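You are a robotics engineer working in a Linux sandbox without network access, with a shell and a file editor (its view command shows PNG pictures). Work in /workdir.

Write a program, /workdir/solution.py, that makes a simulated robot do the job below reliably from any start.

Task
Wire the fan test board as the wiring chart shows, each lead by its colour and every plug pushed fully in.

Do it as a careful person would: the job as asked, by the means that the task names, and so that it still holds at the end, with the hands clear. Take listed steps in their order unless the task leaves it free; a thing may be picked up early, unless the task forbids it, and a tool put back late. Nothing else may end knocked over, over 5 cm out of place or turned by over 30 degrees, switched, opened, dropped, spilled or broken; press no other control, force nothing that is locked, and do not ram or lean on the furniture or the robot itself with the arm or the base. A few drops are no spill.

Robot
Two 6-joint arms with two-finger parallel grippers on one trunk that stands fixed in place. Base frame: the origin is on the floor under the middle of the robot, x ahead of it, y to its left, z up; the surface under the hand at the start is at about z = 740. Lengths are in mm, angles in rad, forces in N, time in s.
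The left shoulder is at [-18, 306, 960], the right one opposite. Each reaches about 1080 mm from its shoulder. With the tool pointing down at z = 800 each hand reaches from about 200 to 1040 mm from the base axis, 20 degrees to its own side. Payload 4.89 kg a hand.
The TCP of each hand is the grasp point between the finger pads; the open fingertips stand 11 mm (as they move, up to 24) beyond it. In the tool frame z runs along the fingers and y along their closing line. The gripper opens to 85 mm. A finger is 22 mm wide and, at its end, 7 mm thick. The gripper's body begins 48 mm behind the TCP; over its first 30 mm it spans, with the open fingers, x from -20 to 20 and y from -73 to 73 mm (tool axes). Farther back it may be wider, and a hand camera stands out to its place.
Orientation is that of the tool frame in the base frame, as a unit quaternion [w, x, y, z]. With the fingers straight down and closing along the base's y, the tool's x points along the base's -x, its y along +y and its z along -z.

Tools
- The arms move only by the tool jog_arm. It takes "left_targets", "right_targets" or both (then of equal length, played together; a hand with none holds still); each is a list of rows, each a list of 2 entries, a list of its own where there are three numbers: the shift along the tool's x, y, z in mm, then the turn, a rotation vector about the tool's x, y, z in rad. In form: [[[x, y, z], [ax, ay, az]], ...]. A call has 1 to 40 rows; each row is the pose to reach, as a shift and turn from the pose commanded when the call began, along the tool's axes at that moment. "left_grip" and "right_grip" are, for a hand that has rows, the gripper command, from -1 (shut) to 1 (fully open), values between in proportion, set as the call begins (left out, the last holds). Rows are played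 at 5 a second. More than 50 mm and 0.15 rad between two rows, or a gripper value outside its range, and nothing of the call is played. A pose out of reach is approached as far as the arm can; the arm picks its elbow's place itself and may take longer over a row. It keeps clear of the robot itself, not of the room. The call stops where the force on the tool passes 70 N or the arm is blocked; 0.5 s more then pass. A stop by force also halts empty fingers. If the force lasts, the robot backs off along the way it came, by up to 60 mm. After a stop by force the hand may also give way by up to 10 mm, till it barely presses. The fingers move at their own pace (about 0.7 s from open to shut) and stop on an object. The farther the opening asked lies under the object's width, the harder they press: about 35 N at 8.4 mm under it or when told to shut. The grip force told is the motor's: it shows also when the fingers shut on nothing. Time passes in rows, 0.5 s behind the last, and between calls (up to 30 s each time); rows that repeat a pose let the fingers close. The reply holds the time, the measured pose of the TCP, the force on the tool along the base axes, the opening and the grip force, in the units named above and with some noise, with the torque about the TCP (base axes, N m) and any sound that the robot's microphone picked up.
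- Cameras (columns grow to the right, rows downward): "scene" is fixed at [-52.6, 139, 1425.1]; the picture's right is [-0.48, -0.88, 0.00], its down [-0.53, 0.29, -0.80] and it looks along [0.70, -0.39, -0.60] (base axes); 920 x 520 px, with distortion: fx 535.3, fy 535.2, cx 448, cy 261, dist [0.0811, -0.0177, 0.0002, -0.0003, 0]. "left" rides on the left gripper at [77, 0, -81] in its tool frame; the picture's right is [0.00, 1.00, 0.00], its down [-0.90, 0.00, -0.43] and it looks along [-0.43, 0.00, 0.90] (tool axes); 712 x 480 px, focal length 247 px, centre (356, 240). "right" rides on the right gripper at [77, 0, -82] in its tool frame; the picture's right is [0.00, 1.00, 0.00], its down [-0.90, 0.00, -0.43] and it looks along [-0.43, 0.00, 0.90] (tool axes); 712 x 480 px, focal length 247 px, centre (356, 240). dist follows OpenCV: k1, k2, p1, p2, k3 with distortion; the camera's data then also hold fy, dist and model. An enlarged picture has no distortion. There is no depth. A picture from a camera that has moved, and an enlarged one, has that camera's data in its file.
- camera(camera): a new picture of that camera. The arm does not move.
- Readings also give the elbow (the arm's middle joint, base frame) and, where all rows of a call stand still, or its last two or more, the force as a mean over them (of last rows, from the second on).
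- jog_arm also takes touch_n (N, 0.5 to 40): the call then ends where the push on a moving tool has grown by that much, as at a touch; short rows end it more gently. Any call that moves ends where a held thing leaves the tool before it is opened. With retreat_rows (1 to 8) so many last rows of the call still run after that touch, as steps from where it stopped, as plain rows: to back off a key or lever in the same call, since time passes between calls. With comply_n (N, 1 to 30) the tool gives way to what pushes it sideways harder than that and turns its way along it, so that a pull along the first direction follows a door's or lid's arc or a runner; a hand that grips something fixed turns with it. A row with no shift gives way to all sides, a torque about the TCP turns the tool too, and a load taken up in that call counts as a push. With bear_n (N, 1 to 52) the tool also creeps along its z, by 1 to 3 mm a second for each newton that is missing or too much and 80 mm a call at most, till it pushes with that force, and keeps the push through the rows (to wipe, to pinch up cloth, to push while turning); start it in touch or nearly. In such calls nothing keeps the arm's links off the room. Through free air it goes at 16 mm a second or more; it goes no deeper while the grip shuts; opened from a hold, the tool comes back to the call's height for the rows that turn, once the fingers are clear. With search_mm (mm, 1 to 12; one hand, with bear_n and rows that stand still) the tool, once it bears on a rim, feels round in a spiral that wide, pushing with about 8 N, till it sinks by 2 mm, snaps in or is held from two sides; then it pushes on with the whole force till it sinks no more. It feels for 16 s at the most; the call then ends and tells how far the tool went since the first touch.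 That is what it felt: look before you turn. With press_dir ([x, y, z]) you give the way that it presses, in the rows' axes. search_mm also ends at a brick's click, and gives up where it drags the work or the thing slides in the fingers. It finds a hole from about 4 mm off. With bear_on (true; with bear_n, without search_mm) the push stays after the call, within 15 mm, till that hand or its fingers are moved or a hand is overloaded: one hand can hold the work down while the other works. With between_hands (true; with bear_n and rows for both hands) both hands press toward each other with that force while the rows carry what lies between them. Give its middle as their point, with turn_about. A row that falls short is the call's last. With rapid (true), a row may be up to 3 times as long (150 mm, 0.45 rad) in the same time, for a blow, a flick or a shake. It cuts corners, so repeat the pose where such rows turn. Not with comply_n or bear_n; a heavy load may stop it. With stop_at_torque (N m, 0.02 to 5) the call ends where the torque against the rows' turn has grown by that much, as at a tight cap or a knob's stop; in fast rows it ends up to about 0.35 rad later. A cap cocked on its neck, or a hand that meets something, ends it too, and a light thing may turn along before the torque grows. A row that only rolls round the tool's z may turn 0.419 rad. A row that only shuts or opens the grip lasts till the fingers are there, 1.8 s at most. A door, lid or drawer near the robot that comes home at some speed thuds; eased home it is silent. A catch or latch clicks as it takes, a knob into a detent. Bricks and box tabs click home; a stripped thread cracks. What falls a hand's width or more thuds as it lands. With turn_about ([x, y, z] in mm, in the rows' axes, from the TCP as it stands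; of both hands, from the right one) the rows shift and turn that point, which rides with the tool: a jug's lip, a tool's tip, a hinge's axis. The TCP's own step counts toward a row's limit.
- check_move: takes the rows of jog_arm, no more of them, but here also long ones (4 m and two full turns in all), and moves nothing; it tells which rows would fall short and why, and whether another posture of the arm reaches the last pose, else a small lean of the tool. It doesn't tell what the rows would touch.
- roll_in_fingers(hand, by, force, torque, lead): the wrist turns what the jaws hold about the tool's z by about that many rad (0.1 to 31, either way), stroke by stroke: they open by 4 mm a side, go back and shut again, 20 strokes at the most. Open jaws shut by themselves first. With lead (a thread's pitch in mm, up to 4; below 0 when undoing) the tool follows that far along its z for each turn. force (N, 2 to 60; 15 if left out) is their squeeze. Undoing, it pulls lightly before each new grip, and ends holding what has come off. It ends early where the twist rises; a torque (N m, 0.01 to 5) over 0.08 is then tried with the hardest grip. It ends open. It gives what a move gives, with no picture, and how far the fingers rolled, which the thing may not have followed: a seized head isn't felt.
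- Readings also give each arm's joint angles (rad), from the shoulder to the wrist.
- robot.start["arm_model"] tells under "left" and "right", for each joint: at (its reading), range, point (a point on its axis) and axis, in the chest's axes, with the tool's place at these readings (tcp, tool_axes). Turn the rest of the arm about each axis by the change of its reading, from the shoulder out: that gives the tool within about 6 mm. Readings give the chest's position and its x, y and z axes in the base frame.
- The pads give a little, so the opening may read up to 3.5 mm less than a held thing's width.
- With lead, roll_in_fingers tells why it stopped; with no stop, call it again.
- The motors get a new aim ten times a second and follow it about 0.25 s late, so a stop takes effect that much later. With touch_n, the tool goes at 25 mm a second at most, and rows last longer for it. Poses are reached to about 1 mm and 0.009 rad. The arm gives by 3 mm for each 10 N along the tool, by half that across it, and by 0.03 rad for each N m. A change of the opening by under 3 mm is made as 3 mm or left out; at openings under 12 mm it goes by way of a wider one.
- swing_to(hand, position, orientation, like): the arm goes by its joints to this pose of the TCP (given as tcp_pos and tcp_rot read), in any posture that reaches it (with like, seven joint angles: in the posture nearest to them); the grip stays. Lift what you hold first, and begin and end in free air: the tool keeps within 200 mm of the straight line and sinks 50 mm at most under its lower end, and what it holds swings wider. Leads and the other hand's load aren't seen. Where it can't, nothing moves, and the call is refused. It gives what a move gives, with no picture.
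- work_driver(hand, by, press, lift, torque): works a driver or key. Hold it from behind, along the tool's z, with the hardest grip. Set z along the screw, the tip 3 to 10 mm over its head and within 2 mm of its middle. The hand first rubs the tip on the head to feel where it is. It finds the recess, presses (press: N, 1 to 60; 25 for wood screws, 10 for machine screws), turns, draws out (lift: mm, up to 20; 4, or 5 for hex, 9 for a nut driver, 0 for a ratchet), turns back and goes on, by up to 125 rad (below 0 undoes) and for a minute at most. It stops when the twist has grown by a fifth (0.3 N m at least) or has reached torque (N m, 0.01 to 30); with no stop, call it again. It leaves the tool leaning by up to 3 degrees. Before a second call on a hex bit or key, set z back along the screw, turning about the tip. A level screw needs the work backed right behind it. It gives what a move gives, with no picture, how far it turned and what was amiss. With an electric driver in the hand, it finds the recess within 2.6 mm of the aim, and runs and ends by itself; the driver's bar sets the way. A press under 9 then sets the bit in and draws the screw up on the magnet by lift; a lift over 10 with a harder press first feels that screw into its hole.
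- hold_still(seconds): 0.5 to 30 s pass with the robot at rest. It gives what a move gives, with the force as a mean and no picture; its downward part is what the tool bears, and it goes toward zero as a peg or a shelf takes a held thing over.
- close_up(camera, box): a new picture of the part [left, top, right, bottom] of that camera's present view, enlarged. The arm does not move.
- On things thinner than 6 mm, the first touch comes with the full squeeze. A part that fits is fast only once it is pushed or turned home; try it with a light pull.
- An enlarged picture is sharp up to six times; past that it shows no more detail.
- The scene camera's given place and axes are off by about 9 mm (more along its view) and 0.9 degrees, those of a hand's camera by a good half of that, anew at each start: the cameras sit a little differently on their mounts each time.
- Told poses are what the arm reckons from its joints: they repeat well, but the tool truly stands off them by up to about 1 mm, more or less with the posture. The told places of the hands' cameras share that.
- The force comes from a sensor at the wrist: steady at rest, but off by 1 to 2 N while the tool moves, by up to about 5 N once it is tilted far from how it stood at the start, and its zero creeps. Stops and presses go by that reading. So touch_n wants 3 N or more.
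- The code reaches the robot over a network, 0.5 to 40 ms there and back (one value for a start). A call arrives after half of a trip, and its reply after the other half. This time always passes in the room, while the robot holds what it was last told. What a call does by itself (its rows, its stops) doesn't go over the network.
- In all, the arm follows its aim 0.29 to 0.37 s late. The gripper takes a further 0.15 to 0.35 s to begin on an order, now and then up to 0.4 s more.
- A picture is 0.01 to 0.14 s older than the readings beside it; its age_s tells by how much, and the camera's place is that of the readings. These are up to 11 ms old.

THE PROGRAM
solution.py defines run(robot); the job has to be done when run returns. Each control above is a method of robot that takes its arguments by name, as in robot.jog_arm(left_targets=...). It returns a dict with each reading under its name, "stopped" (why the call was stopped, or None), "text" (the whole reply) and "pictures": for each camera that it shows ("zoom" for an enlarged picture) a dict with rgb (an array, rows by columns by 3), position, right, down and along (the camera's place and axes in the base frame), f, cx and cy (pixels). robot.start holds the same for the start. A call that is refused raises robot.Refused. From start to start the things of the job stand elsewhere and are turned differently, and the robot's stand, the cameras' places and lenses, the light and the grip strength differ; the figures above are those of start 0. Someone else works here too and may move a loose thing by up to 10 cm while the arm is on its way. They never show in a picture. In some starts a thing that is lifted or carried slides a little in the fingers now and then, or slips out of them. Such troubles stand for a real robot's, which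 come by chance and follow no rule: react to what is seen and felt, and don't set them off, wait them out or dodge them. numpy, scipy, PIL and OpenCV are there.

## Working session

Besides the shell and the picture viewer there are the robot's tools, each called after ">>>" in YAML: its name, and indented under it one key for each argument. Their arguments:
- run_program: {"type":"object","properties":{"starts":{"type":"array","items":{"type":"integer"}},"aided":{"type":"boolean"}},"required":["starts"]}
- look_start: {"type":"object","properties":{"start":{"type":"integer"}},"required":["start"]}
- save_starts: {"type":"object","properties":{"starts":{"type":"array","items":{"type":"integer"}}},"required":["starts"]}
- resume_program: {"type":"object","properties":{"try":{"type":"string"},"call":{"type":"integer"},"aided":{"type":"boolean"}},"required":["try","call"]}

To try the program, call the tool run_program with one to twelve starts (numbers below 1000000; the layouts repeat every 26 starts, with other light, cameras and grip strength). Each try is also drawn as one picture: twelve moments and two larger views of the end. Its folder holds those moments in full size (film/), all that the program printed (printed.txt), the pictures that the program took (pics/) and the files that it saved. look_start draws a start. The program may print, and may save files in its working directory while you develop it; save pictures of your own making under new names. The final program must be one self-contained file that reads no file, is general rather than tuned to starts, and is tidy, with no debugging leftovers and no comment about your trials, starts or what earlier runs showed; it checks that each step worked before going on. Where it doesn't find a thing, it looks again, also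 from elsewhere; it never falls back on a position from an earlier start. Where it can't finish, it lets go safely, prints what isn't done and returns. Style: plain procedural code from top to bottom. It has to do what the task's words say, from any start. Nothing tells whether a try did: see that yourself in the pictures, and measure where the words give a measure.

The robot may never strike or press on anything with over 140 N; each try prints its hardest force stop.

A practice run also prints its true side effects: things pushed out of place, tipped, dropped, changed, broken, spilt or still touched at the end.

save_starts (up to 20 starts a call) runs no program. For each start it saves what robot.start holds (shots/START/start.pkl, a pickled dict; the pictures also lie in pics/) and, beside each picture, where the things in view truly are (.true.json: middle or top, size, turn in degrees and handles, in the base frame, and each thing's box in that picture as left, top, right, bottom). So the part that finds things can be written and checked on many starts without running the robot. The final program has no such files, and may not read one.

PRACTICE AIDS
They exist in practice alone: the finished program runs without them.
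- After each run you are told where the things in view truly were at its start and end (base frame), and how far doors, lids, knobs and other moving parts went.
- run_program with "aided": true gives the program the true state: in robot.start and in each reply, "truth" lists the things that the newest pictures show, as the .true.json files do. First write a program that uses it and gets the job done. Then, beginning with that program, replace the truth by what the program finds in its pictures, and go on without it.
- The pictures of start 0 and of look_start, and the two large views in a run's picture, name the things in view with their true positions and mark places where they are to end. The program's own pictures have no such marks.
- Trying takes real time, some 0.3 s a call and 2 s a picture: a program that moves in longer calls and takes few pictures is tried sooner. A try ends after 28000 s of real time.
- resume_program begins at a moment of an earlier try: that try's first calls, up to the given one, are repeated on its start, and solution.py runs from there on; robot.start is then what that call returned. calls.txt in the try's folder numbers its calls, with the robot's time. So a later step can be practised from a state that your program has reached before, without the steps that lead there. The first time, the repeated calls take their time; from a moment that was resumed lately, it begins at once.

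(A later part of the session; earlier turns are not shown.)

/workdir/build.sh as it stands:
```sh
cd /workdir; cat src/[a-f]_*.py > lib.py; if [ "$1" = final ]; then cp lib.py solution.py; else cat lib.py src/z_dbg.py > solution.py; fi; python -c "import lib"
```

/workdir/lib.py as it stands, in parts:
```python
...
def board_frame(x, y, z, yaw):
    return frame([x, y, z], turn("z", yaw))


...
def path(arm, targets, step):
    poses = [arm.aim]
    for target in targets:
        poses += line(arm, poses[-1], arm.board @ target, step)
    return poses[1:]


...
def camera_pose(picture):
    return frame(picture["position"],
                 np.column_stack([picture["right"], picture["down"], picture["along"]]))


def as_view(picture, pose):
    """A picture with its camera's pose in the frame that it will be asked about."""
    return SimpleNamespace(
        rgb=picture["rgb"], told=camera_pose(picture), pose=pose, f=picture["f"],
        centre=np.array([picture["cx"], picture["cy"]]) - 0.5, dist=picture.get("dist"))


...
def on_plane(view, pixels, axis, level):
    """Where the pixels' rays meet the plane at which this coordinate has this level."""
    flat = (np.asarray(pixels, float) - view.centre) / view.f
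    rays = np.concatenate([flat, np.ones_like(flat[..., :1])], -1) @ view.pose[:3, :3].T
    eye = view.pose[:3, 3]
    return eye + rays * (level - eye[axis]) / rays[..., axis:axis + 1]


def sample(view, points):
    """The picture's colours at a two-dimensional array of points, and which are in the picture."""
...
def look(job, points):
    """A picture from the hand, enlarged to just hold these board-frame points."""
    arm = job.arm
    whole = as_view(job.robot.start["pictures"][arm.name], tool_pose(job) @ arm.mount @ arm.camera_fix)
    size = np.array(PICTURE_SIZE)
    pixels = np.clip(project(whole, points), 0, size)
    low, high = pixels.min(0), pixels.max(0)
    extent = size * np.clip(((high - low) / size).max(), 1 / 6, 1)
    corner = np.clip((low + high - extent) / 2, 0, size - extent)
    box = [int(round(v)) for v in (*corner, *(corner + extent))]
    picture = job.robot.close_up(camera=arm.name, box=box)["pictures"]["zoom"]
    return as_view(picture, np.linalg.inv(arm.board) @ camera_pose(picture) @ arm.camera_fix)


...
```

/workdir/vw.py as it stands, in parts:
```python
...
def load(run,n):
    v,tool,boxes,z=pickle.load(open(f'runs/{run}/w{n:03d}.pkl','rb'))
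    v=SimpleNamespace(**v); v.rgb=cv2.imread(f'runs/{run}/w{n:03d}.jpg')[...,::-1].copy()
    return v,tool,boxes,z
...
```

>>> run_program:
  starts: [83,84,85,86,87,88,89,90,91,92,93,94]

```text
start 83: the program ran to its end; ended at 1687 s after 863 calls; force stops 1, the hardest at 109 N; side effects: none; picture: runs/040_start83/film.png
truly, at the start (base frame, mm): brown test lead middle [737.0, -138.0, 743.0]; brown test plug middle [817.0, -228.0, 746.0], turned -150.0 degrees; brown test plug middle [775.0, -252.0, 746.0], turned -150.0 degrees; blue test lead middle [435.0, -135.0, 745.0]; blue test plug middle [491.0, -237.0, 746.0], turned -158.0 degrees; blue test plug middle [446.0, -255.0, 746.0], turned -158.0 degrees; white test lead middle [1027.0, -120.0, 743.0]; white test plug middle [1019.0, -240.0, 746.0], turned 165.0 degrees; white test plug middle [973.0, -228.0, 746.0], turned 165.0 degrees; yellow test lead middle [606.0, -96.0, 744.0]; yellow test plug middle [692.0, -186.0, 746.0], turned -149.0 degrees; yellow test plug middle [651.0, -202.0, 746.0], turned -145.0 degrees; red test lead middle [843.0, -146.0, 743.0]; red test plug middle [914.0, -245.0, 746.0], turned -156.0 degrees; red test plug middle [870.0, -264.0, 746.0], turned -156.0 degrees; green test lead middle [529.0, -96.0, 744.0]
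truly, at the end (base frame, mm): brown test lead middle [775.0, -214.0, 765.0]; brown test plug middle [832.0, -313.0, 792.0], turned 180.0 degrees; brown test plug middle [776.0, -311.0, 792.0], turned -180.0 degrees; blue test lead middle [649.0, -241.0, 770.0]; blue test plug middle [742.0, -313.0, 792.0], turned -179.0 degrees; blue test plug middle [686.0, -313.0, 792.0], turned -180.0 degrees; white test lead middle [759.0, -251.0, 783.0]; white test plug middle [934.0, -313.0, 792.0], turned -179.0 degrees; white test plug middle [584.0, -313.0, 792.0], turned 179.0 degrees; yellow test lead middle [748.0, -234.0, 774.0]; yellow test plug middle [900.0, -312.0, 792.0], turned -179.0 degrees; yellow test plug middle [618.0, -313.0, 792.0], turned 179.0 degrees; red test lead middle [776.0, -211.0, 765.0]; red test plug middle [866.0, -313.0, 792.0], turned -180.0 degrees; red test plug middle [647.0, -199.0, 752.0], turned -176.0 degrees; green test lead middle [511.0, -206.0, 766.0]
A lead slipped from the fingers.
A lead slipped from the fingers.
Not done: no plug red in MOTOR HIGH.

start 84: the program ran to its end; ended at 644 s after 306 calls; force stops 0; side effects: none; picture: runs/040_start84/film.png
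truly, at the start (base frame, mm): brown test lead middle [665.0, 572.0, 743.0]; brown test plug middle [771.0, 512.0, 746.0], turned -131.0 degrees; brown test plug middle [739.0, 476.0, 746.0], turned -131.0 degrees; blue test lead middle [394.0, 380.0, 743.0]; blue test plug middle [510.0, 346.0, 746.0], turned -118.0 degrees; blue test plug middle [488.0, 303.0, 746.0], turned -118.0 degrees; white test lead middle [931.0, 710.0, 743.0]; white test plug middle [1011.0, 619.0, 746.0], turned -150.0 degrees; white test plug middle [969.0, 595.0, 746.0], turned -150.0 degrees; yellow test lead middle [620.0, 496.0, 743.0]; yellow test plug middle [713.0, 420.0, 746.0], turned -141.0 degrees; yellow test plug middle [676.0, 389.0, 746.0], turned -141.0 degrees; red test lead middle [725.0, 672.0, 743.0]; red test plug middle [826.0, 605.0, 746.0], turned -135.0 degrees; red test plug middle [792.0, 571.0, 746.0], turned -135.0 degrees; green test lead middle [501.0, 466.0, 743.0]
truly, at the end (base frame, mm): brown test lead middle [742.0, 533.0, 767.0]; brown test plug middle [844.0, 474.0, 792.0], turned -135.0 degrees; brown test plug middle [806.0, 433.0, 792.0], turned -135.0 degrees; blue test lead middle [680.0, 472.0, 767.0]; blue test plug middle [781.0, 409.0, 792.0], turned -135.0 degrees; blue test plug middle [741.0, 371.0, 792.0], turned -135.0 degrees; white test lead middle [753.0, 462.0, 790.0]; white test plug middle [917.0, 545.0, 792.0], turned -134.0 degrees; white test plug middle [670.0, 298.0, 792.0], turned -136.0 degrees; yellow test lead middle [732.0, 482.0, 766.0]; yellow test plug middle [893.0, 521.0, 791.0], turned -135.0 degrees; yellow test plug middle [694.0, 321.0, 792.0], turned -135.0 degrees; red test lead middle [718.0, 496.0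, 773.0]; red test plug middle [869.0, 497.0, 792.0], turned -135.0 degrees; red test plug middle [717.0, 346.0, 792.0], turned -135.0 degrees; green test lead middle [521.0, 309.0, 771.0]
All 14 plugs are seated.

start 85: the program ran to its end; ended at 1815 s after 919 calls; force stops 0; side effects: none; picture: runs/040_start85/film.png
truly, at the start (base frame, mm): brown test lead middle [806.0, -79.0, 743.0]; brown test plug middle [798.0, -199.0, 746.0], turned 165.0 degrees; brown test plug middle [751.0, -186.0, 746.0], turned 165.0 degrees; blue test lead middle [446.0, -20.0, 743.0]; blue test plug middle [497.0, -130.0, 746.0], turned -167.0 degrees; blue test plug middle [450.0, -141.0, 746.0], turned -167.0 degrees; white test lead middle [984.0, -18.0, 744.0]; white test plug middle [1029.0, -135.0, 746.0], turned -168.0 degrees; white test plug middle [988.0, -131.0, 746.0], turned -163.0 degrees; yellow test lead middle [701.0, -78.0, 743.0]; yellow test plug middle [706.0, -199.0, 746.0], turned 171.0 degrees; yellow test plug middle [658.0, -191.0, 746.0], turned 171.0 degrees; red test lead middle [927.0, -55.0, 744.0]; red test plug middle [927.0, -173.0, 746.0], turned 172.0 degrees; red test plug middle [885.0, -170.0, 746.0], turned 167.0 degrees; green test lead middle [536.0, -95.0, 743.0]
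truly, at the end (base frame, mm): brown test lead middle [802.0, -157.0, 760.0]; brown test plug middle [832.0, -263.0, 792.0], turned -180.0 degrees; brown test plug middle [776.0, -264.0, 792.0], turned -180.0 degrees; blue test lead middle [715.0, -148.0, 768.0]; blue test plug middle [742.0, -264.0, 792.0], turned 180.0 degrees; blue test plug middle [686.0, -264.0, 792.0], turned 180.0 degrees; white test lead middle [892.0, -147.0, 765.0]; white test plug middle [934.0, -264.0, 792.0], turned -180.0 degrees; white test plug middle [891.0, -228.0, 752.0], turned -125.0 degrees; yellow test lead middle [761.0, -180.0, 768.0]; yellow test plug middle [900.0, -263.0, 792.0], turned -180.0 degrees; yellow test plug middle [618.0, -264.0, 792.0], turned 179.0 degrees; red test lead middle [761.0, -157.0, 772.0]; red test plug middle [866.0, -262.0, 792.0], turned -180.0 degrees; red test plug middle [652.0, -262.0, 792.0], turned 179.0 degrees; green test lead middle [500.0, -152.0, 767.0]
Not done: no plug white in MOTOR LOW.

start 86: the program ran to its end; ended at 769 s after 352 calls; force stops 0; side effects: none; picture: runs/040_start86/film.png
truly, at the start (base frame, mm): brown test lead middle [750.0, -88.0, 743.0]; brown test plug middle [795.0, -200.0, 746.0], turned -170.0 degrees; brown test plug middle [747.0, -208.0, 746.0], turned -170.0 degrees; blue test lead middle [491.0, -51.0, 743.0]; blue test plug middle [525.0, -167.0, 746.0], turned -175.0 degrees; blue test plug middle [477.0, -171.0, 746.0], turned -175.0 degrees; white test lead middle [930.0, 49.0, 742.0]; white test plug middle [988.0, -57.0, 746.0], turned -163.0 degrees; white test plug middle [942.0, -71.0, 746.0], turned -163.0 degrees; yellow test lead middle [650.0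, -23.0, 744.0]; yellow test plug middle [697.0, -142.0, 746.0], turned -165.0 degrees; yellow test plug middle [649.0, -136.0, 746.0], turned -166.0 degrees; red test lead middle [919.0, -95.0, 743.0]; red test plug middle [943.0, -217.0, 746.0], turned 158.0 degrees; red test plug middle [899.0, -199.0, 746.0], turned 158.0 degrees; green test lead middle [578.0, -2.0, 744.0]
truly, at the end (base frame, mm): brown test lead middle [801.0, -149.0, 765.0]; brown test plug middle [832.0, -263.0, 792.0], turned -180.0 degrees; brown test plug middle [776.0, -263.0, 792.0], turned -180.0 degrees; blue test lead middle [714.0, -148.0, 767.0]; blue test plug middle [742.0, -263.0, 792.0], turned -180.0 degrees; blue test plug middle [686.0, -263.0, 792.0], turned 180.0 degrees; white test lead middle [759.0, -207.0, 790.0]; white test plug middle [934.0, -263.0, 792.0], turned -179.0 degrees; white test plug middle [584.0, -263.0, 792.0], turned 179.0 degrees; yellow test lead middle [752.0, -176.0, 775.0]; yellow test plug middle [900.0, -263.0, 792.0], turned -179.0 degrees; yellow test plug middle [618.0, -263.0, 792.0], turned -180.0 degrees; red test lead middle [748.0, -161.0, 774.0]; red test plug middle [866.0, -263.0, 792.0], turned -180.0 degrees; red test plug middle [652.0, -263.0, 792.0], turned 179.0 degrees; green test lead middle [543.0, -195.0, 781.0]
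All 14 plugs are seated.

start 87: the program ran to its end; ended at 692 s after 331 calls; force stops 0; side effects: none; picture: runs/040_start87/film.png
truly, at the start (base frame, mm): brown test lead middle [776.0, -163.0, 743.0]; brown test plug middle [737.0, -277.0, 746.0], turned 150.0 degrees; brown test plug middle [695.0, -253.0, 746.0], turned 149.0 degrees; blue test lead middle [480.0, -209.0, 743.0]; blue test plug middle [449.0, -326.0, 746.0], turned 153.0 degrees; blue test plug middle [406.0, -305.0, 746.0], turned 153.0 degrees; white test lead middle [883.0, -215.0, 743.0]; white test plug middle [955.0, -312.0, 746.0], turned -155.0 degrees; white test plug middle [912.0, -333.0, 746.0], turned -155.0 degrees; yellow test lead middle [629.0, -119.0, 744.0]; yellow test plug middle [641.0, -242.0, 746.0], turned 172.0 degrees; yellow test plug middle [572.0, -229.0, 746.0], turned 165.0 degrees; red test lead middle [770.0, -125.0, 745.0]; red test plug middle [830.0, -231.0, 746.0], turned -163.0 degrees; red test plug middle [783.0, -246.0, 746.0], turned -163.0 degrees; green test lead middle [576.0, -210.0, 743.0]
truly, at the end (base frame, mm): brown test lead middle [759.0, -250.0, 765.0]; brown test plug middle [782.0, -364.0, 792.0], turned 180.0 degrees; brown test plug middle [726.0, -364.0, 792.0], turned 180.0 degrees; blue test lead middle [655.0, -249.0, 768.0]; blue test plug middle [692.0, -364.0, 792.0], turned 180.0 degrees; blue test plug middle [636.0, -364.0, 792.0], turned -180.0 degrees; white test lead middle [709.0, -306.0, 790.0]; white test plug middle [883.0, -364.0, 792.0], turned -179.0 degrees; white test plug middle [534.0, -363.0, 792.0], turned 179.0 degrees; yellow test lead middle [710.0, -274.0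, 775.0]; yellow test plug middle [850.0, -364.0, 792.0], turned -179.0 degrees; yellow test plug middle [568.0, -363.0, 792.0], turned 180.0 degrees; red test lead middle [709.0, -260.0, 768.0]; red test plug middle [816.0, -364.0, 792.0], turned -180.0 degrees; red test plug middle [602.0, -363.0, 792.0], turned 179.0 degrees; green test lead middle [447.0, -252.0, 765.0]
All 14 plugs are seated.

start 88: the program ran to its end; ended at 820 s after 367 calls; force stops 0; side effects: none; picture: runs/040_start88/film.png
truly, at the start (base frame, mm): brown test lead middle [775.0, -20.0, 744.0]; brown test plug middle [783.0, -140.0, 746.0], turned 172.0 degrees; brown test plug middle [736.0, -134.0, 746.0], turned 172.0 degrees; blue test lead middle [477.0, -83.0, 743.0]; blue test plug middle [530.0, -192.0, 746.0], turned -166.0 degrees; blue test plug middle [483.0, -204.0, 746.0], turned -166.0 degrees; white test lead middle [1035.0, -126.0, 743.0]; white test plug middle [1076.0, -239.0, 746.0], turned -172.0 degrees; white test plug middle [1028.0, -246.0, 746.0], turned -172.0 degrees; yellow test lead middle [730.0, -92.0, 743.0]; yellow test plug middle [734.0, -213.0, 746.0], turned 171.0 degrees; yellow test plug middle [687.0, -205.0, 746.0], turned 171.0 degrees; red test lead middle [875.0, 6.0, 742.0]; red test plug middle [886.0, -114.0, 746.0], turned 174.0 degrees; red test plug middle [838.0, -109.0, 746.0], turned 174.0 degrees; green test lead middle [620.0, -153.0, 743.0]
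truly, at the end (base frame, mm): brown test lead middle [853.0, -198.0, 766.0]; brown test plug middle [882.0, -313.0, 792.0], turned 180.0 degrees; brown test plug middle [826.0, -312.0, 792.0], turned -180.0 degrees; blue test lead middle [765.0, -198.0, 768.0]; blue test plug middle [792.0, -313.0, 792.0], turned 180.0 degrees; blue test plug middle [736.0, -313.0, 792.0], turned -180.0 degrees; white test lead middle [809.0, -255.0, 793.0]; white test plug middle [983.0, -313.0, 792.0], turned -179.0 degrees; white test plug middle [634.0, -313.0, 792.0], turned 178.0 degrees; yellow test lead middle [809.0, -225.0, 770.0]; yellow test plug middle [950.0, -312.0, 792.0], turned -179.0 degrees; yellow test plug middle [668.0, -313.0, 792.0], turned 179.0 degrees; red test lead middle [797.0, -212.0, 772.0]; red test plug middle [916.0, -313.0, 792.0], turned -180.0 degrees; red test plug middle [702.0, -313.0, 792.0], turned 180.0 degrees; green test lead middle [540.0, -200.0, 770.0]
All 14 plugs are seated.

start 89: the program ran to its end; ended at 886 s after 409 calls; force stops 0; side effects: none; picture: runs/040_start89/film.png
truly, at the start (base frame, mm): brown test lead middle [871.0, -152.0, 743.0]; brown test plug middle [878.0, -272.0, 746.0], turned 172.0 degrees; brown test plug middle [831.0, -265.0, 746.0], turned 172.0 degrees; blue test lead middle [526.0, -184.0, 743.0]; blue test plug middle [565.0, -298.0, 746.0], turned -172.0 degrees; blue test plug middle [518.0, -305.0, 746.0], turned -172.0 degrees; white test lead middle [982.0, -90.0, 743.0]; white test plug middle [991.0, -210.0, 746.0], turned 173.0 degrees; white test plug middle [944.0, -204.0, 746.0], turned 173.0 degrees; yellow test lead middle [722.0, -193.0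, 743.0]; yellow test plug middle [780.0, -292.0, 746.0], turned -165.0 degrees; yellow test plug middle [738.0, -317.0, 746.0], turned -165.0 degrees; red test lead middle [920.0, -190.0, 746.0]; red test plug middle [967.0, -298.0, 746.0], turned -165.0 degrees; red test plug middle [920.0, -311.0, 746.0], turned -165.0 degrees; green test lead middle [653.0, -151.0, 758.0]
truly, at the end (base frame, mm): brown test lead middle [861.0, -277.0, 791.0]; brown test plug middle [882.0, -363.0, 792.0], turned 180.0 degrees; brown test plug middle [826.0, -362.0, 792.0], turned 180.0 degrees; blue test lead middle [762.0, -248.0, 768.0]; blue test plug middle [792.0, -363.0, 792.0], turned -180.0 degrees; blue test plug middle [736.0, -363.0, 792.0], turned -180.0 degrees; white test lead middle [810.0, -300.0, 788.0]; white test plug middle [984.0, -363.0, 792.0], turned -179.0 degrees; white test plug middle [634.0, -363.0, 792.0], turned 179.0 degrees; yellow test lead middle [810.0, -300.0, 776.0]; yellow test plug middle [950.0, -363.0, 792.0], turned -180.0 degrees; yellow test plug middle [668.0, -363.0, 792.0], turned 179.0 degrees; red test lead middle [827.0, -280.0, 793.0]; red test plug middle [916.0, -363.0, 792.0], turned -180.0 degrees; red test plug middle [702.0, -363.0, 792.0], turned 180.0 degrees; green test lead middle [537.0, -250.0, 770.0]
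A lead slipped from the fingers.
All 14 plugs are seated.

start 90: the program ran to its end; ended at 696 s after 322 calls; force stops 0; side effects: none; picture: runs/040_start90/film.png
truly, at the start (base frame, mm): brown test lead middle [776.0, -211.0, 743.0]; brown test plug middle [733.0, -336.0, 746.0], turned 157.0 degrees; brown test plug middle [701.0, -289.0, 746.0], turned 157.0 degrees; blue test lead middle [378.0, -198.0, 743.0]; blue test plug middle [429.0, -308.0, 746.0], turned -167.0 degrees; blue test plug middle [382.0, -319.0, 746.0], turned -167.0 degrees; white test lead middle [991.0, -322.0, 743.0]; white test plug middle [987.0, -442.0, 746.0], turned 166.0 degrees; white test plug middle [940.0, -431.0, 746.0], turned 166.0 degrees; yellow test lead middle [606.0, -205.0, 743.0]; yellow test plug middle [649.0, -325.0, 746.0], turned -170.0 degrees; yellow test plug middle [607.0, -316.0, 746.0], turned -164.0 degrees; red test lead middle [849.0, -220.0, 756.0]; red test plug middle [877.0, -338.0, 746.0], turned -43.0 degrees; red test plug middle [827.0, -333.0, 746.0], turned -93.0 degrees; green test lead middle [530.0, -241.0, 758.0]
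truly, at the end (base frame, mm): brown test lead middle [750.0, -299.0, 765.0]; brown test plug middle [782.0, -414.0, 792.0], turned -180.0 degrees; brown test plug middle [726.0, -414.0, 792.0], turned 180.0 degrees; blue test lead middle [667.0, -298.0, 769.0]; blue test plug middle [692.0, -414.0, 792.0], turned -180.0 degrees; blue test plug middle [636.0, -413.0, 792.0], turned 180.0 degrees; white test lead middle [709.0, -355.0, 791.0]; white test plug middle [883.0, -412.0, 792.0], turned -179.0 degrees; white test plug middle [534.0, -413.0, 792.0], turned 180.0 degrees; yellow test lead middle [709.0, -324.0, 775.0]; yellow test plug middle [850.0, -414.0, 792.0], turned -180.0 degrees; yellow test plug middle [568.0, -413.0, 792.0], turned 179.0 degrees; red test lead middle [708.0, -307.0, 775.0]; red test plug middle [816.0, -412.0, 792.0], turned -180.0 degrees; red test plug middle [602.0, -413.0, 792.0], turned 165.0 degrees; green test lead middle [437.0, -299.0, 770.0]
All 14 plugs are seated.

start 91: the program ran to its end; ended at 728 s after 359 calls; force stops 0; side effects: none; picture: runs/040_start91/film.png
truly, at the start (base frame, mm): brown test lead middle [847.0, -42.0, 743.0]; brown test plug middle [810.0, -162.0, 746.0], turned 154.0 degrees; brown test plug middle [774.0, -131.0, 746.0], turned 157.0 degrees; blue test lead middle [422.0, -57.0, 743.0]; blue test plug middle [495.0, -153.0, 746.0], turned -155.0 degrees; blue test plug middle [452.0, -174.0, 746.0], turned -155.0 degrees; white test lead middle [970.0, -165.0, 743.0]; white test plug middle [1055.0, -249.0, 746.0], turned -143.0 degrees; white test plug middle [1017.0, -278.0, 746.0], turned -143.0 degrees; yellow test lead middle [717.0, -65.0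, 743.0]; yellow test plug middle [696.0, -184.0, 746.0], turned 159.0 degrees; yellow test plug middle [652.0, -167.0, 746.0], turned 159.0 degrees; red test lead middle [865.0, -42.0, 746.0]; red test plug middle [905.0, -151.0, 746.0], turned -177.0 degrees; red test plug middle [866.0, -167.0, 746.0], turned -171.0 degrees; green test lead middle [537.0, -74.0, 743.0]
truly, at the end (base frame, mm): brown test lead middle [829.0, -188.0, 789.0]; brown test plug middle [832.0, -263.0, 792.0], turned -180.0 degrees; brown test plug middle [776.0, -262.0, 792.0], turned -180.0 degrees; blue test lead middle [711.0, -148.0, 766.0]; blue test plug middle [742.0, -263.0, 792.0], turned -180.0 degrees; blue test plug middle [686.0, -263.0, 792.0], turned -180.0 degrees; white test lead middle [760.0, -201.0, 786.0]; white test plug middle [933.0, -263.0, 792.0], turned -179.0 degrees; white test plug middle [585.0, -263.0, 792.0], turned 178.0 degrees; yellow test lead middle [759.0, -178.0, 765.0]; yellow test plug middle [900.0, -263.0, 792.0], turned -179.0 degrees; yellow test plug middle [618.0, -263.0, 792.0], turned 179.0 degrees; red test lead middle [761.0, -158.0, 777.0]; red test plug middle [866.0, -263.0, 792.0], turned -180.0 degrees; red test plug middle [652.0, -263.0, 792.0], turned 179.0 degrees; green test lead middle [487.0, -150.0, 771.0]
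All 14 plugs are seated.

start 92: the program ran to its end; ended at 633 s after 314 calls; force stops 0; side effects: none; picture: runs/040_start92/film.png
truly, at the start (base frame, mm): brown test lead middle [671.0, 382.0, 743.0]; brown test plug middle [772.0, 315.0, 746.0], turned -135.0 degrees; brown test plug middle [739.0, 281.0, 746.0], turned -135.0 degrees; blue test lead middle [421.0, 232.0, 743.0]; blue test plug middle [538.0, 198.0, 746.0], turned -118.0 degrees; blue test plug middle [515.0, 156.0, 746.0], turned -118.0 degrees; white test lead middle [935.0, 503.0, 743.0]; white test plug middle [989.0, 395.0, 746.0], turned -165.0 degrees; white test plug middle [943.0, 382.0, 746.0], turned -165.0 degrees; yellow test lead middle [617.0, 277.0, 743.0]; yellow test plug middle [711.0, 202.0, 746.0], turned -140.0 degrees; yellow test plug middle [674.0, 171.0, 746.0], turned -140.0 degrees; red test lead middle [792.0, 495.0, 743.0]; red test plug middle [843.0, 385.0, 746.0], turned -167.0 degrees; red test plug middle [796.0, 374.0, 746.0], turned -167.0 degrees; green test lead middle [505.0, 129.0, 744.0]
truly, at the end (base frame, mm): brown test lead middle [738.0, 314.0, 765.0]; brown test plug middle [845.0, 261.0, 792.0], turned -135.0 degrees; brown test plug middle [806.0, 221.0, 792.0], turned -135.0 degrees; blue test lead middle [660.0, 211.0, 769.0]; blue test plug middle [781.0, 197.0, 792.0], turned -134.0 degrees; blue test plug middle [742.0, 157.0, 792.0], turned -135.0 degrees; white test lead middle [752.0, 250.0, 790.0]; white test plug middle [917.0, 332.0, 792.0], turned -133.0 degrees; white test plug middle [669.0, 86.0, 792.0], turned -135.0 degrees; yellow test lead middle [731.0, 272.0, 774.0]; yellow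 test plug middle [893.0, 309.0, 792.0], turned -134.0 degrees; yellow test plug middle [694.0, 109.0, 792.0], turned -136.0 degrees; red test lead middle [719.0, 283.0, 773.0]; red test plug middle [869.0, 285.0, 792.0], turned -135.0 degrees; red test plug middle [718.0, 134.0, 792.0], turned -135.0 degrees; green test lead middle [563.0, 114.0, 768.0]
All 14 plugs are seated.

start 93: the program ran to its end; ended at 675 s after 321 calls; force stops 0; side effects: none; picture: runs/040_start93/film.png
truly, at the start (base frame, mm): brown test lead middle [740.0, -10.0, 745.0]; brown test plug middle [811.0, -110.0, 746.0], turned -156.0 degrees; brown test plug middle [767.0, -126.0, 746.0], turned -156.0 degrees; blue test lead middle [478.0, -22.0, 743.0]; blue test plug middle [481.0, -143.0, 746.0], turned 170.0 degrees; blue test plug middle [433.0, -134.0, 746.0], turned 170.0 degrees; white test lead middle [1001.0, -73.0, 743.0]; white test plug middle [1006.0, -194.0, 746.0], turned 171.0 degrees; white test plug middle [959.0, -186.0, 746.0], turned 171.0 degrees; yellow test lead middle [742.0, -59.0, 743.0]; yellow test plug middle [693.0, -171.0, 746.0], turned 144.0 degrees; yellow test plug middle [655.0, -141.0, 746.0], turned 150.0 degrees; red test lead middle [852.0, -25.0, 743.0]; red test plug middle [931.0, -118.0, 746.0], turned -148.0 degrees; red test plug middle [889.0, -140.0, 746.0], turned -151.0 degrees; green test lead middle [588.0, -44.0, 743.0]
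truly, at the end (base frame, mm): brown test lead middle [793.0, -149.0, 765.0]; brown test plug middle [832.0, -262.0, 792.0], turned -180.0 degrees; brown test plug middle [776.0, -263.0, 792.0], turned -180.0 degrees; blue test lead middle [716.0, -148.0, 767.0]; blue test plug middle [742.0, -264.0, 792.0], turned 180.0 degrees; blue test plug middle [686.0, -264.0, 792.0], turned 180.0 degrees; white test lead middle [759.0, -203.0, 787.0]; white test plug middle [934.0, -263.0, 792.0], turned -179.0 degrees; white test plug middle [584.0, -263.0, 792.0], turned 179.0 degrees; yellow test lead middle [760.0, -174.0, 774.0]; yellow test plug middle [900.0, -264.0, 792.0], turned -179.0 degrees; yellow test plug middle [618.0, -264.0, 792.0], turned 179.0 degrees; red test lead middle [758.0, -157.0, 777.0]; red test plug middle [866.0, -262.0, 792.0], turned -180.0 degrees; red test plug middle [652.0, -264.0, 792.0], turned 180.0 degrees; green test lead middle [488.0, -149.0, 771.0]
All 14 plugs are seated.

start 94: the program ran to its end; ended at 923 s after 422 calls; force stops 0; side effects: none; picture: runs/040_start94/film.png
truly, at the start (base frame, mm): brown test lead middle [881.0, -58.0, 743.0]; brown test plug middle [848.0, -172.0, 746.0], turned 150.0 degrees; brown test plug middle [807.0, -155.0, 746.0], turned 154.0 degrees; blue test lead middle [568.0, -64.0, 744.0]; blue test plug middle [557.0, -185.0, 746.0], turned 164.0 degrees; blue test plug middle [511.0, -171.0, 746.0], turned 165.0 degrees; white test lead middle [1053.0, -77.0, 743.0]; white test plug middle [1098.0, -189.0, 746.0], turned -170.0 degrees; white test plug middle [1051.0, -198.0, 746.0], turned -170.0 degrees; yellow test lead middle [657.0, -129.0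, 743.0]; yellow test plug middle [739.0, -215.0, 746.0], turned -150.0 degrees; yellow test plug middle [701.0, -245.0, 746.0], turned -148.0 degrees; red test lead middle [927.0, -145.0, 744.0]; red test plug middle [987.0, -250.0, 746.0], turned -161.0 degrees; red test plug middle [941.0, -264.0, 746.0], turned -161.0 degrees; green test lead middle [602.0, -92.0, 744.0]
truly, at the end (base frame, mm): brown test lead middle [815.0, -225.0, 782.0]; brown test plug middle [882.0, -313.0, 792.0], turned -180.0 degrees; brown test plug middle [826.0, -314.0, 792.0], turned 180.0 degrees; blue test lead middle [743.0, -201.0, 767.0]; blue test plug middle [792.0, -313.0, 792.0], turned -179.0 degrees; blue test plug middle [736.0, -312.0, 792.0], turned -180.0 degrees; white test lead middle [810.0, -255.0, 792.0]; white test plug middle [984.0, -314.0, 792.0], turned -179.0 degrees; white test plug middle [634.0, -313.0, 792.0], turned 178.0 degrees; yellow test lead middle [802.0, -230.0, 777.0]; yellow test plug middle [950.0, -314.0, 792.0], turned -179.0 degrees; yellow test plug middle [668.0, -313.0, 792.0], turned 180.0 degrees; red test lead middle [814.0, -210.0, 771.0]; red test plug middle [916.0, -314.0, 792.0], turned -180.0 degrees; red test plug middle [702.0, -312.0, 792.0], turned 179.0 degrees; green test lead middle [532.0, -206.0, 777.0]
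A lead slipped from the fingers.
All 14 plugs are seated.
```

```bash
cd /workdir && cp solution.py old/solution_040.py && ls runs/040_start83/pics | wc -l && ls runs/040_start83/pics | tail -8 && ls runs/040_start83/film && cat mkres.py vw.py t4.py
```

```text
338
906_zoom.json
906_zoom.png
916_zoom.json
916_zoom.png
919_zoom.json
919_zoom.png
922_zoom.json
922_zoom.png
00_0s.png
01_41s.png
02_97s.png
03_156s.png
04_250s.png
05_411s.png
06_572s.png
07_881s.png
08_1032s.png
09_1207s.png
10_1487s.png
11_1687s.png
"""mkres.py RUN CALL 'python statements using job' -> solution.py for resume_program"""
import sys,base64,os
os.system('sh build.sh')
run,call,code=sys.argv[1],int(sys.argv[2]),sys.argv[3]
b=base64.b64encode(open(f'runs/{run}/c{call:04d}.pkl','rb').read()).decode()
open('solution.py','a').write(f'''
import base64 as _b
def _run(robot):
    st,pics=_pk.loads(_b.b64decode("{b}"))
    job=SimpleNamespace(robot=robot,reading=robot.start,bench=None,**st)
    robot.start={{'pictures':{{k:dict(v,rgb=None) for k,v in pics.items()}}}}
    _calls[0]={call}
'''+''.join('    '+l+'\n' for l in code.split('\n')))
import sys,pickle
from dbg import *
def load(run,n):
    v,tool,boxes,z=pickle.load(open(f'runs/{run}/w{n:03d}.pkl','rb'))
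    v=SimpleNamespace(**v); v.rgb=cv2.imread(f'runs/{run}/w{n:03d}.jpg')[...,::-1].copy()
    return v,tool,boxes,z
def show(run,ns,ur=BENCH_U,dr=(-355,60),s=1,plugs=True):
    plan=None
    for n in ns:
        v,tool,boxes,z=load(run,n)
        if plan is None: plan=empty_map(BENCH_U,BENCH_D,z); raw=np.zeros(plan.known.shape+(3,),np.uint8)
        paint(plan,v,tool,boxes); rgb,seen=sample(v,plan.points); raw[seen]=rgb[seen]
    ps={c:find_plugs(plan,c) for c in CHART} if plugs else {}
    im=draw(plan,ps); raw=raw[::-1]
    sl=(slice(BENCH_D[1]-dr[1],BENCH_D[1]-dr[0]),slice(ur[0]-BENCH_U[0],ur[1]-BENCH_U[0]))
    return cv2.resize(np.hstack([raw[sl],im[sl]]),None,fx=s,fy=s),plan,ps
if __name__=='__main__':
    ims=[]
    for a in sys.argv[1:]:
        run,ns=a.split(':'); ims.append(show(run,[int(n) for n in ns.split(',')])[0])
    cv2.imwrite('v/w.png',np.vstack(ims)[...,::-1])
from vw import *
import time,re,sys,glob
class Fake:
    def check_move(s,**k): return {'text':'every row is in reach'}
def setmap(job,run,ns):
    job.bench=empty_map(BENCH_U,BENCH_D,6)
    for n in ns: paint(job.bench,*load(run,n)[:3])
    note_plugs(job)
def job_at(run,c=None,ns=None):
    f=sorted(glob.glob(f'runs/{run}/c0*.pkl'))[0] if c is None else f'runs/{run}/c{c:04d}.pkl'
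    d,pics=pickle.load(open(f,'rb')); job=SimpleNamespace(**d); job.robot=Fake()
    if ns is None:
        w=2 if c is None else int(re.search(r'survey c%d w(\d+)'%c,open(f'runs/{run}/log.txt').read())[1]); ns=(w-1,w)
    setmap(job,run,ns); return job
def desc(ch):
    if ch is None: return '-'
    return '%.1f'%ch.cost+('L%d'%(100*abs(ch.grip[2,1])) if abs(ch.grip[2,1])>.1 else '')+('s%d'%np.linalg.norm((ch.grip-ch.landing)[:2,3]) if ch.withdrawal[2]<9 else '')
RUNS='016_start1 016_start2 016_start3 016_start4 013_start5 016_start7 016_start8 016_start9 013_start10 016_start11 016_start12 016_start13 013_start14 013_start16'.split()
if __name__=='__main__':
  for run in RUNS:
    job=job_at(run); out=[]; t=time.time()
    for c in ('white','red','purple'):
        r=[]
        for p in sorted(job.bench.plugs[c],key=lambda p:p.at[0]):
            s=open_sockets(job,c)[-1]
            r.append(desc(easiest(job,grip_options(job.bench,c,p,s))))
        out.append(c[:2]+' '+'/'.join(r))
    print(run[9:],' '.join(out),'%.0fs'%(time.time()-t),next_lead(job,list(CHART)),flush=True)
```

View /workdir/runs/040_start83/film.png

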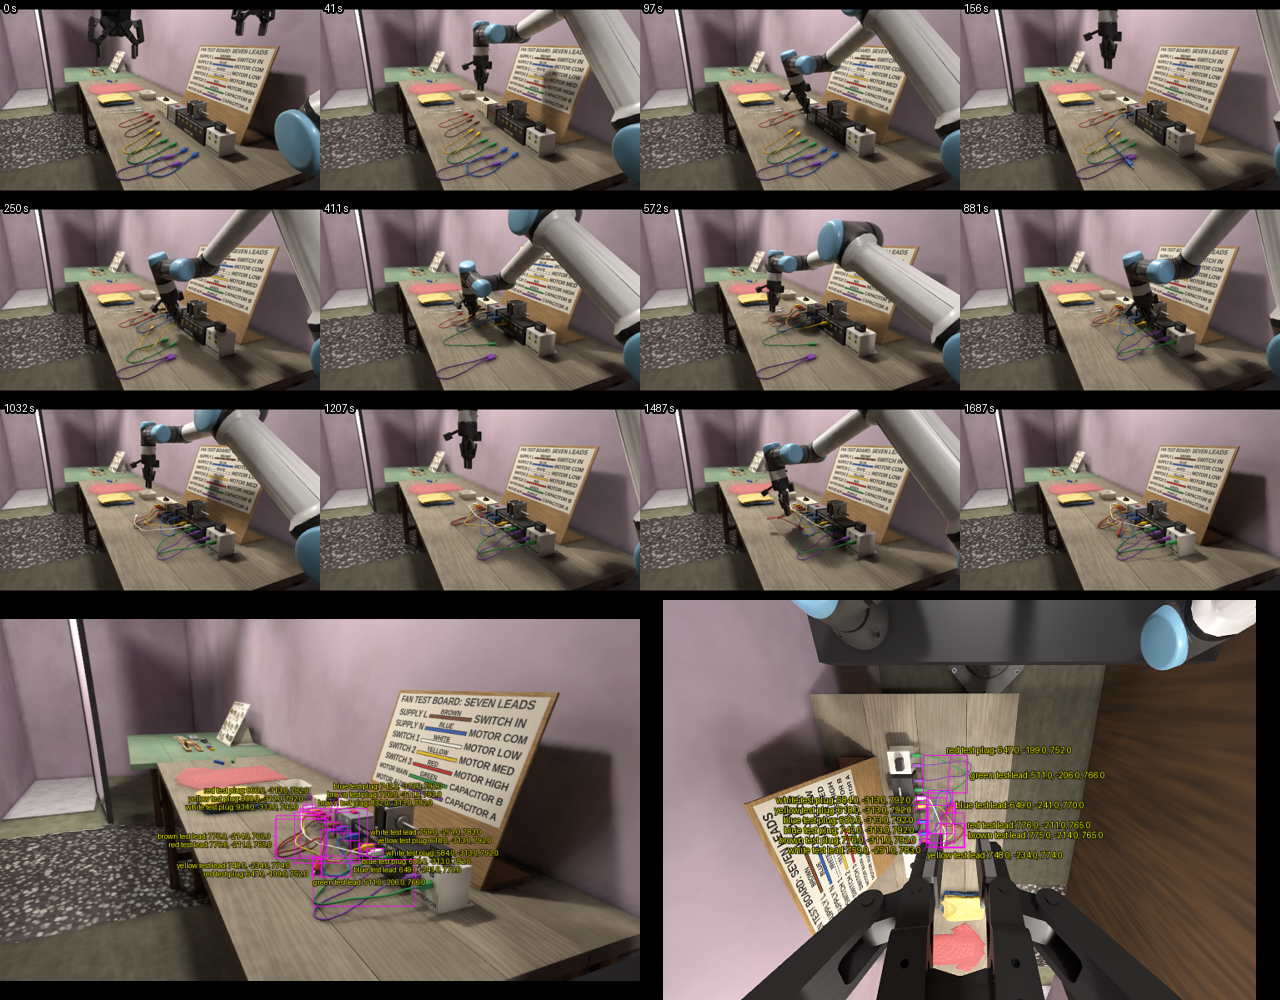

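View /workdir/runs/040_start85/film.png

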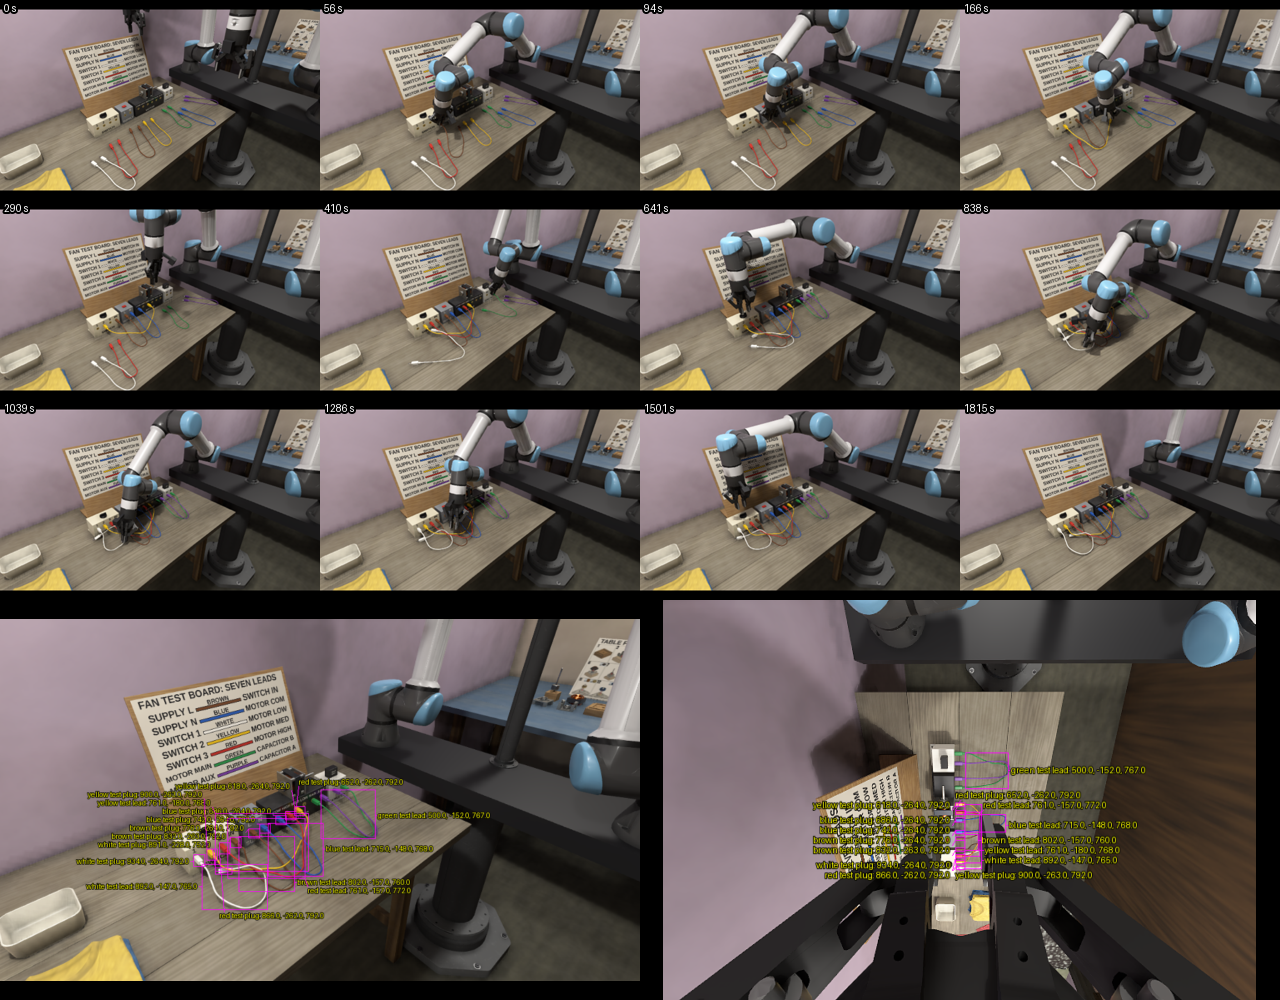

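```bash
cd /workdir && cat runs/040_start85/pics/$(ls runs/040_start85/pics | grep json | tail -1) | head -c 900; echo; cat > fp.py <<'EOF'
import json,glob,os,sys
from lib import *
def views(run,B):
    out=[]
    for f in sorted(glob.glob(f'runs/{run}/pics/*_zoom.json'),key=lambda f:int(os.path.basename(f).split('_')[0])):
        p=json.load(open(f)); p['rgb']=f[:-5]+'.png'
        v=as_view(p,np.linalg.inv(B)@camera_pose(p)); out.append((int(os.path.basename(f).split('_')[0]),v))
    return out
def rect(v,ur,dr,s,z=6):
    u,d=np.meshgrid(np.arange(*ur,1/s),np.arange(dr[1],dr[0],-1/s))
    w=SimpleNamespace(**vars(v)); w.rgb=cv2.imread(v.rgb)[...,::-1].copy()
    rgb,seen=sample(w,np.stack([u,d,np.full_like(u,z)],-1)); return (rgb*seen[...,None]).astype(np.uint8),seen
BO={'040_start83':board_frame(934,-324.5,740,np.pi),'040_start85':board_frame(934,-274.5,740,np.pi)}
def times(run): return [(l.split()[1],l.split()[3]) for l in open(f'runs/{run}/calls.txt')]
if __name__=='__main__':
    run=sys.argv[1]; V=views(run,BO[run]); C=times(run); ct=[(i+1,float(t)) for i,(t,n) in enumerate(C) if n=='close_up']
    print(len(V),len(ct))
    if len(sys.argv)==2:
        print(' '.join(f'{k}:c{c}/{t:.0f}s/'+('S' if v.pose[2,3]>370 else '%d,%d'%tuple(on_plane(v,[356,240],2,6)[:2])) for k,((n,v),(c,t)) in enumerate(zip(V,ct))))
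    else:
        cols,s,u0,u1,d0,d1=map(float,sys.argv[2:8]); ims=[]; cols=int(cols)
        for a in sys.argv[8:]:
            im=None
            for k in map(int,a.split(',')):
                r,seen=rect(V[k][1],(u0,u1),(d0,d1),s)
                if im is None: im=r
                else: im[seen]=r[seen]
            cv2.putText(im,f'{a} {ct[k][1]:.0f}s',(4,14),0,.5,(255,0,255),1); ims.append(np.pad(im,((1,1),(1,1),(0,0))))
        while len(ims)%cols: ims.append(ims[0]*0)
        cv2.imwrite('v/w.png',np.vstack([np.hstack(ims[i:i+cols]) for i in range(0,len(ims),cols)])[...,::-1])
EOF
python fp.py 040_start85; python fp.py 040_start83
```

```text
{"position": [487.6, -233.6, 1070.1], "right": [1.0, 0.0008, -0.0005], "down": [0.0009, -0.9034, 0.4289], "along": [-0.0001, -0.4289, -0.9034], "f": 710.3, "cx": 350.3, "cy": 646.2, "age_s": 0.048}
173 173
0:c3/11s/247,30 1:c5/13s/285,28 2:c7/15s/315,23 3:c9/18s/285,68 4:c11/22s/254,23 5:c13/26s/286,12 6:c16/28s/S 7:c17/29s/S 8:c20/37s/125,-117 9:c36/69s/S 10:c37/70s/S 11:c40/76s/168,-128 12:c56/106s/S 13:c57/107s/S 14:c60/115s/219,-118 15:c76/152s/S 16:c77/152s/S 17:c80/158s/240,-117 18:c96/191s/S 19:c97/192s/S 20:c100/199s/439,-187 21:c116/238s/S 22:c117/239s/S 23:c120/244s/431,-154 24:c136/292s/S 25:c137/292s/S 26:c140/302s/38,-148 27:c156/339s/S 28:c157/340s/S 29:c160/346s/6,-106 30:c174/380s/S 31:c175/380s/S 32:c178/387s/432,-103 33:c194/417s/S 34:c195/418s/S 35:c198/423s/399,-100 36:c213/452s/S 37:c214/453s/S 38:c217/460s/583,-104 39:c232/492s/S 40:c233/493s/S 41:c236/498s/584,-72 42:c252/533s/S 43:c253/534s/S 44:c256/541s/41,-60 45:c259/545s/S 46:c260/546s/S 47:c263/553s/39,-60 48:c266/557s/S 49:c267/557s/S 50:c270/566s/-50,-128 51:c285/628s/S 52:c286/629s/S 53:c289/633s/30,-117 54:c292/637s/11,-73 55:c295/641s/28,-149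 56:c310/672s/S 57:c311/672s/S 58:c314/676s/83,-89 59:c317/680s/12,-74 60:c320/683s/348,-76 61:c323/685s/267,-65 62:c326/688s/87,-214 63:c339/716s/S 64:c340/716s/S 65:c343/720s/56,-61 66:c346/723s/46,-125 67:c361/769s/S 68:c362/770s/S 69:c365/774s/40,-122 70:c380/818s/S 71:c381/819s/S 72:c384/823s/36,-119 73:c399/866s/S 74:c400/867s/S 75:c403/871s/37,-117 76:c415/897s/S 77:c416/898s/S 78:c419/903s/29,-100 79:c431/934s/74,-65 80:c434/936s/267,-65 81:c437/938s/445,-65 82:c440/941s/S 83:c441/942s/S 84:c444/945s/23,-65 85:c447/949s/31,-102 86:c460/976s/S 87:c461/977s/S 88:c464/980s/55,-48 89:c467/985s/42,-112 90:c480/1012s/S 91:c481/1013s/S 92:c484/1017s/25,-58 93:c487/1020s/37,-99 94:c500/1048s/S 95:c501/1049s/S 96:c504/1052s/10,-7 97:c507/1055s/11,-73 98:c510/1058s/345,-75 99:c513/1061s/266,-65 100:c516/1064s/85,-147 101:c528/1099s/S 102:c529/1100s/S 103:c532/1103s/21,-15 104:c535/1108s/22,-88 105:c547/1138s/S 106:c548/1139s/S 107:c551/1142s/23,-21 108:c554/1147s/23,-92 109:c566/1178s/S 110:c567/1178s/S 111:c570/1183s/22,-91 112:c582/1221s/S 113:c583/1221s/S 114:c586/1226s/21,-90 115:c599/1258s/S 116:c600/1258s/S 117:c603/1264s/20,-96 118:c616/1291s/S 119:c617/1292s/S 120:c620/1296s/46,-38 121:c623/1300s/34,-109 122:c636/1332s/74,-65 123:c639/1334s/266,-65 124:c642/1336s/445,-65 125:c672/1375s/S 126:c673/1376s/S 127:c676/1381s/-10,-67 128:c679/1385s/11,-72 129:c682/1390s/346,-78 130:c685/1394s/74,-66 131:c688/1396s/267,-65 132:c720/1436s/28,-102 133:c732/1476s/S 134:c733/1477s/S 135:c736/1482s/0,-61 136:c739/1486s/13,-73 137:c742/1490s/347,-74 138:c745/1493s/74,-65 139:c748/1495s/267,-64 140:c751/1499s/33,-93 141:c763/1530s/S 142:c764/1531s/S 143:c767/1534s/35,-13 144:c770/1537s/11,-71 145:c773/1541s/346,-76 146:c776/1544s/267,-66 147:c779/1546s/83,-143 148:c791/1582s/S 149:c792/1583s/S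 150:c795/1588s/30,-96 151:c808/1609s/S 152:c809/1610s/S 153:c812/1614s/32,-92 154:c825/1641s/S 155:c826/1642s/S 156:c829/1647s/24,-97 157:c842/1675s/S 158:c843/1676s/S 159:c846/1681s/25,-95 160:c859/1708s/S 161:c860/1709s/S 162:c863/1713s/-16,-81 163:c866/1718s/28,-98 164:c879/1745s/S 165:c880/1746s/S 166:c883/1751s/-18,-77 167:c896/1777s/S 168:c897/1778s/S 169:c900/1783s/38,-99 170:c912/1807s/74,-65 171:c915/1809s/267,-65 172:c918/1811s/444,-65
166 166
0:c3/12s/246,48 1:c5/14s/292,41 2:c7/16s/317,37 3:c9/19s/292,104 4:c11/23s/270,34 5:c13/26s/291,26 6:c16/29s/S 7:c17/29s/S 8:c20/37s/132,-131 9:c35/68s/S 10:c36/68s/S 11:c39/75s/162,-89 12:c54/103s/S 13:c55/104s/S 14:c58/113s/455,-125 15:c75/152s/S 16:c76/153s/S 17:c79/159s/480,-197 18:c104/219s/S 19:c105/220s/S 20:c108/230s/300,-157 21:c123/261s/S 22:c124/262s/S 23:c127/267s/228,-152 24:c142/304s/S 25:c143/305s/S 26:c146/314s/76,-96 27:c155/327s/S 28:c156/328s/S 29:c159/336s/78,-96 30:c169/352s/S 31:c170/353s/S 32:c173/361s/45,-101 33:c185/393s/S 34:c186/393s/S 35:c189/402s/78,-95 36:c201/421s/S 37:c202/422s/S 38:c205/429s/19,-137 39:c221/461s/S 40:c222/462s/S 41:c225/465s/112,-96 42:c228/469s/79,-86 43:c240/494s/S 44:c241/494s/S 45:c244/499s/72,-105 46:c257/522s/S 47:c258/522s/S 48:c261/528s/90,-83 49:c274/561s/S 50:c275/562s/S 51:c278/567s/73,-108 52:c290/589s/S 53:c291/589s/S 54:c294/594s/76,-102 55:c308/626s/S 56:c309/627s/S 57:c312/632s/477,-204 58:c325/672s/S 59:c326/673s/S 60:c329/679s/310,-188 61:c339/702s/S 62:c340/703s/S 63:c343/708s/342,-257 64:c359/754s/S 65:c360/755s/S 66:c363/759s/285,-178 67:c379/796s/S 68:c380/796s/S 69:c383/802s/337,-161 70:c406/845s/S 71:c407/845s/S 72:c410/850s/225,-130 73:c433/897s/S 74:c434/898s/S 75:c437/907s/-50,-131 76:c451/934s/S 77:c452/934s/S 78:c455/944s/-49,-131 79:c470/984s/S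 80:c471/985s/S 81:c474/992s/260,-212 82:c490/1027s/S 83:c491/1028s/S 84:c494/1032s/58,-166 85:c510/1065s/80,-56 86:c513/1067s/272,-56 87:c516/1069s/449,-56 88:c519/1072s/S 89:c520/1072s/S 90:c523/1077s/90,-48 91:c536/1102s/S 92:c537/1103s/S 93:c540/1107s/89,-49 94:c552/1132s/S 95:c553/1132s/S 96:c556/1136s/120,-102 97:c568/1158s/S 98:c569/1159s/S 99:c572/1163s/115,-57 100:c587/1204s/S 101:c588/1205s/S 102:c591/1209s/114,-58 103:c607/1254s/S 104:c608/1254s/S 105:c611/1259s/157,-105 106:c622/1279s/S 107:c623/1280s/S 108:c626/1284s/149,-108 109:c638/1306s/S 110:c639/1306s/S 111:c642/1310s/142,-140 112:c645/1314s/150,-52 113:c658/1342s/196,-14 114:c659/1342s/286,-118 115:c662/1345s/76,-197 116:c665/1348s/172,-105 117:c668/1351s/71,-72 118:c671/1354s/190,-112 119:c674/1356s/S 120:c675/1357s/S 121:c678/1360s/168,-128 122:c681/1363s/72,-73 123:c684/1366s/190,-112 124:c687/1369s/80,-55 125:c690/1371s/273,-56 126:c693/1373s/450,-56 127:c696/1376s/S 128:c697/1376s/S 129:c700/1379s/167,-124 130:c703/1382s/72,-72 131:c706/1385s/190,-112 132:c709/1388s/S 133:c710/1389s/S 134:c713/1392s/168,-121 135:c716/1394s/71,-69 136:c719/1397s/190,-111 137:c722/1400s/S 138:c723/1401s/S 139:c726/1404s/166,-121 140:c729/1406s/71,-70 141:c732/1410s/162,-149 142:c745/1447s/S 143:c746/1448s/S 144:c749/1452s/111,-171 145:c763/1490s/S 146:c764/1490s/S 147:c767/1495s/213,-100 148:c779/1518s/S 149:c780/1519s/S 150:c783/1523s/226,-53 151:c795/1546s/S 152:c796/1547s/S 153:c799/1551s/201,-96 154:c811/1578s/S 155:c812/1579s/S 156:c815/1584s/181,-55 157:c825/1607s/S 158:c826/1608s/S 159:c829/1612s/179,-57 160:c842/1658s/S 161:c843/1659s/S 162:c846/1662s/275,-114 163:c856/1679s/80,-56 164:c859/1681s/273,-56 165:c862/1683s/450,-57
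```

```bash
cd /workdir && python fp.py 040_start85 4 0.85 -130 320 -300 30 24,25 27,28 30,31 42,43 48,49 51,52 56,57 63,64 67,68 70,71 76,77 90,91 101,102 115,116 133,134 167,168
```

```text
173 173
```

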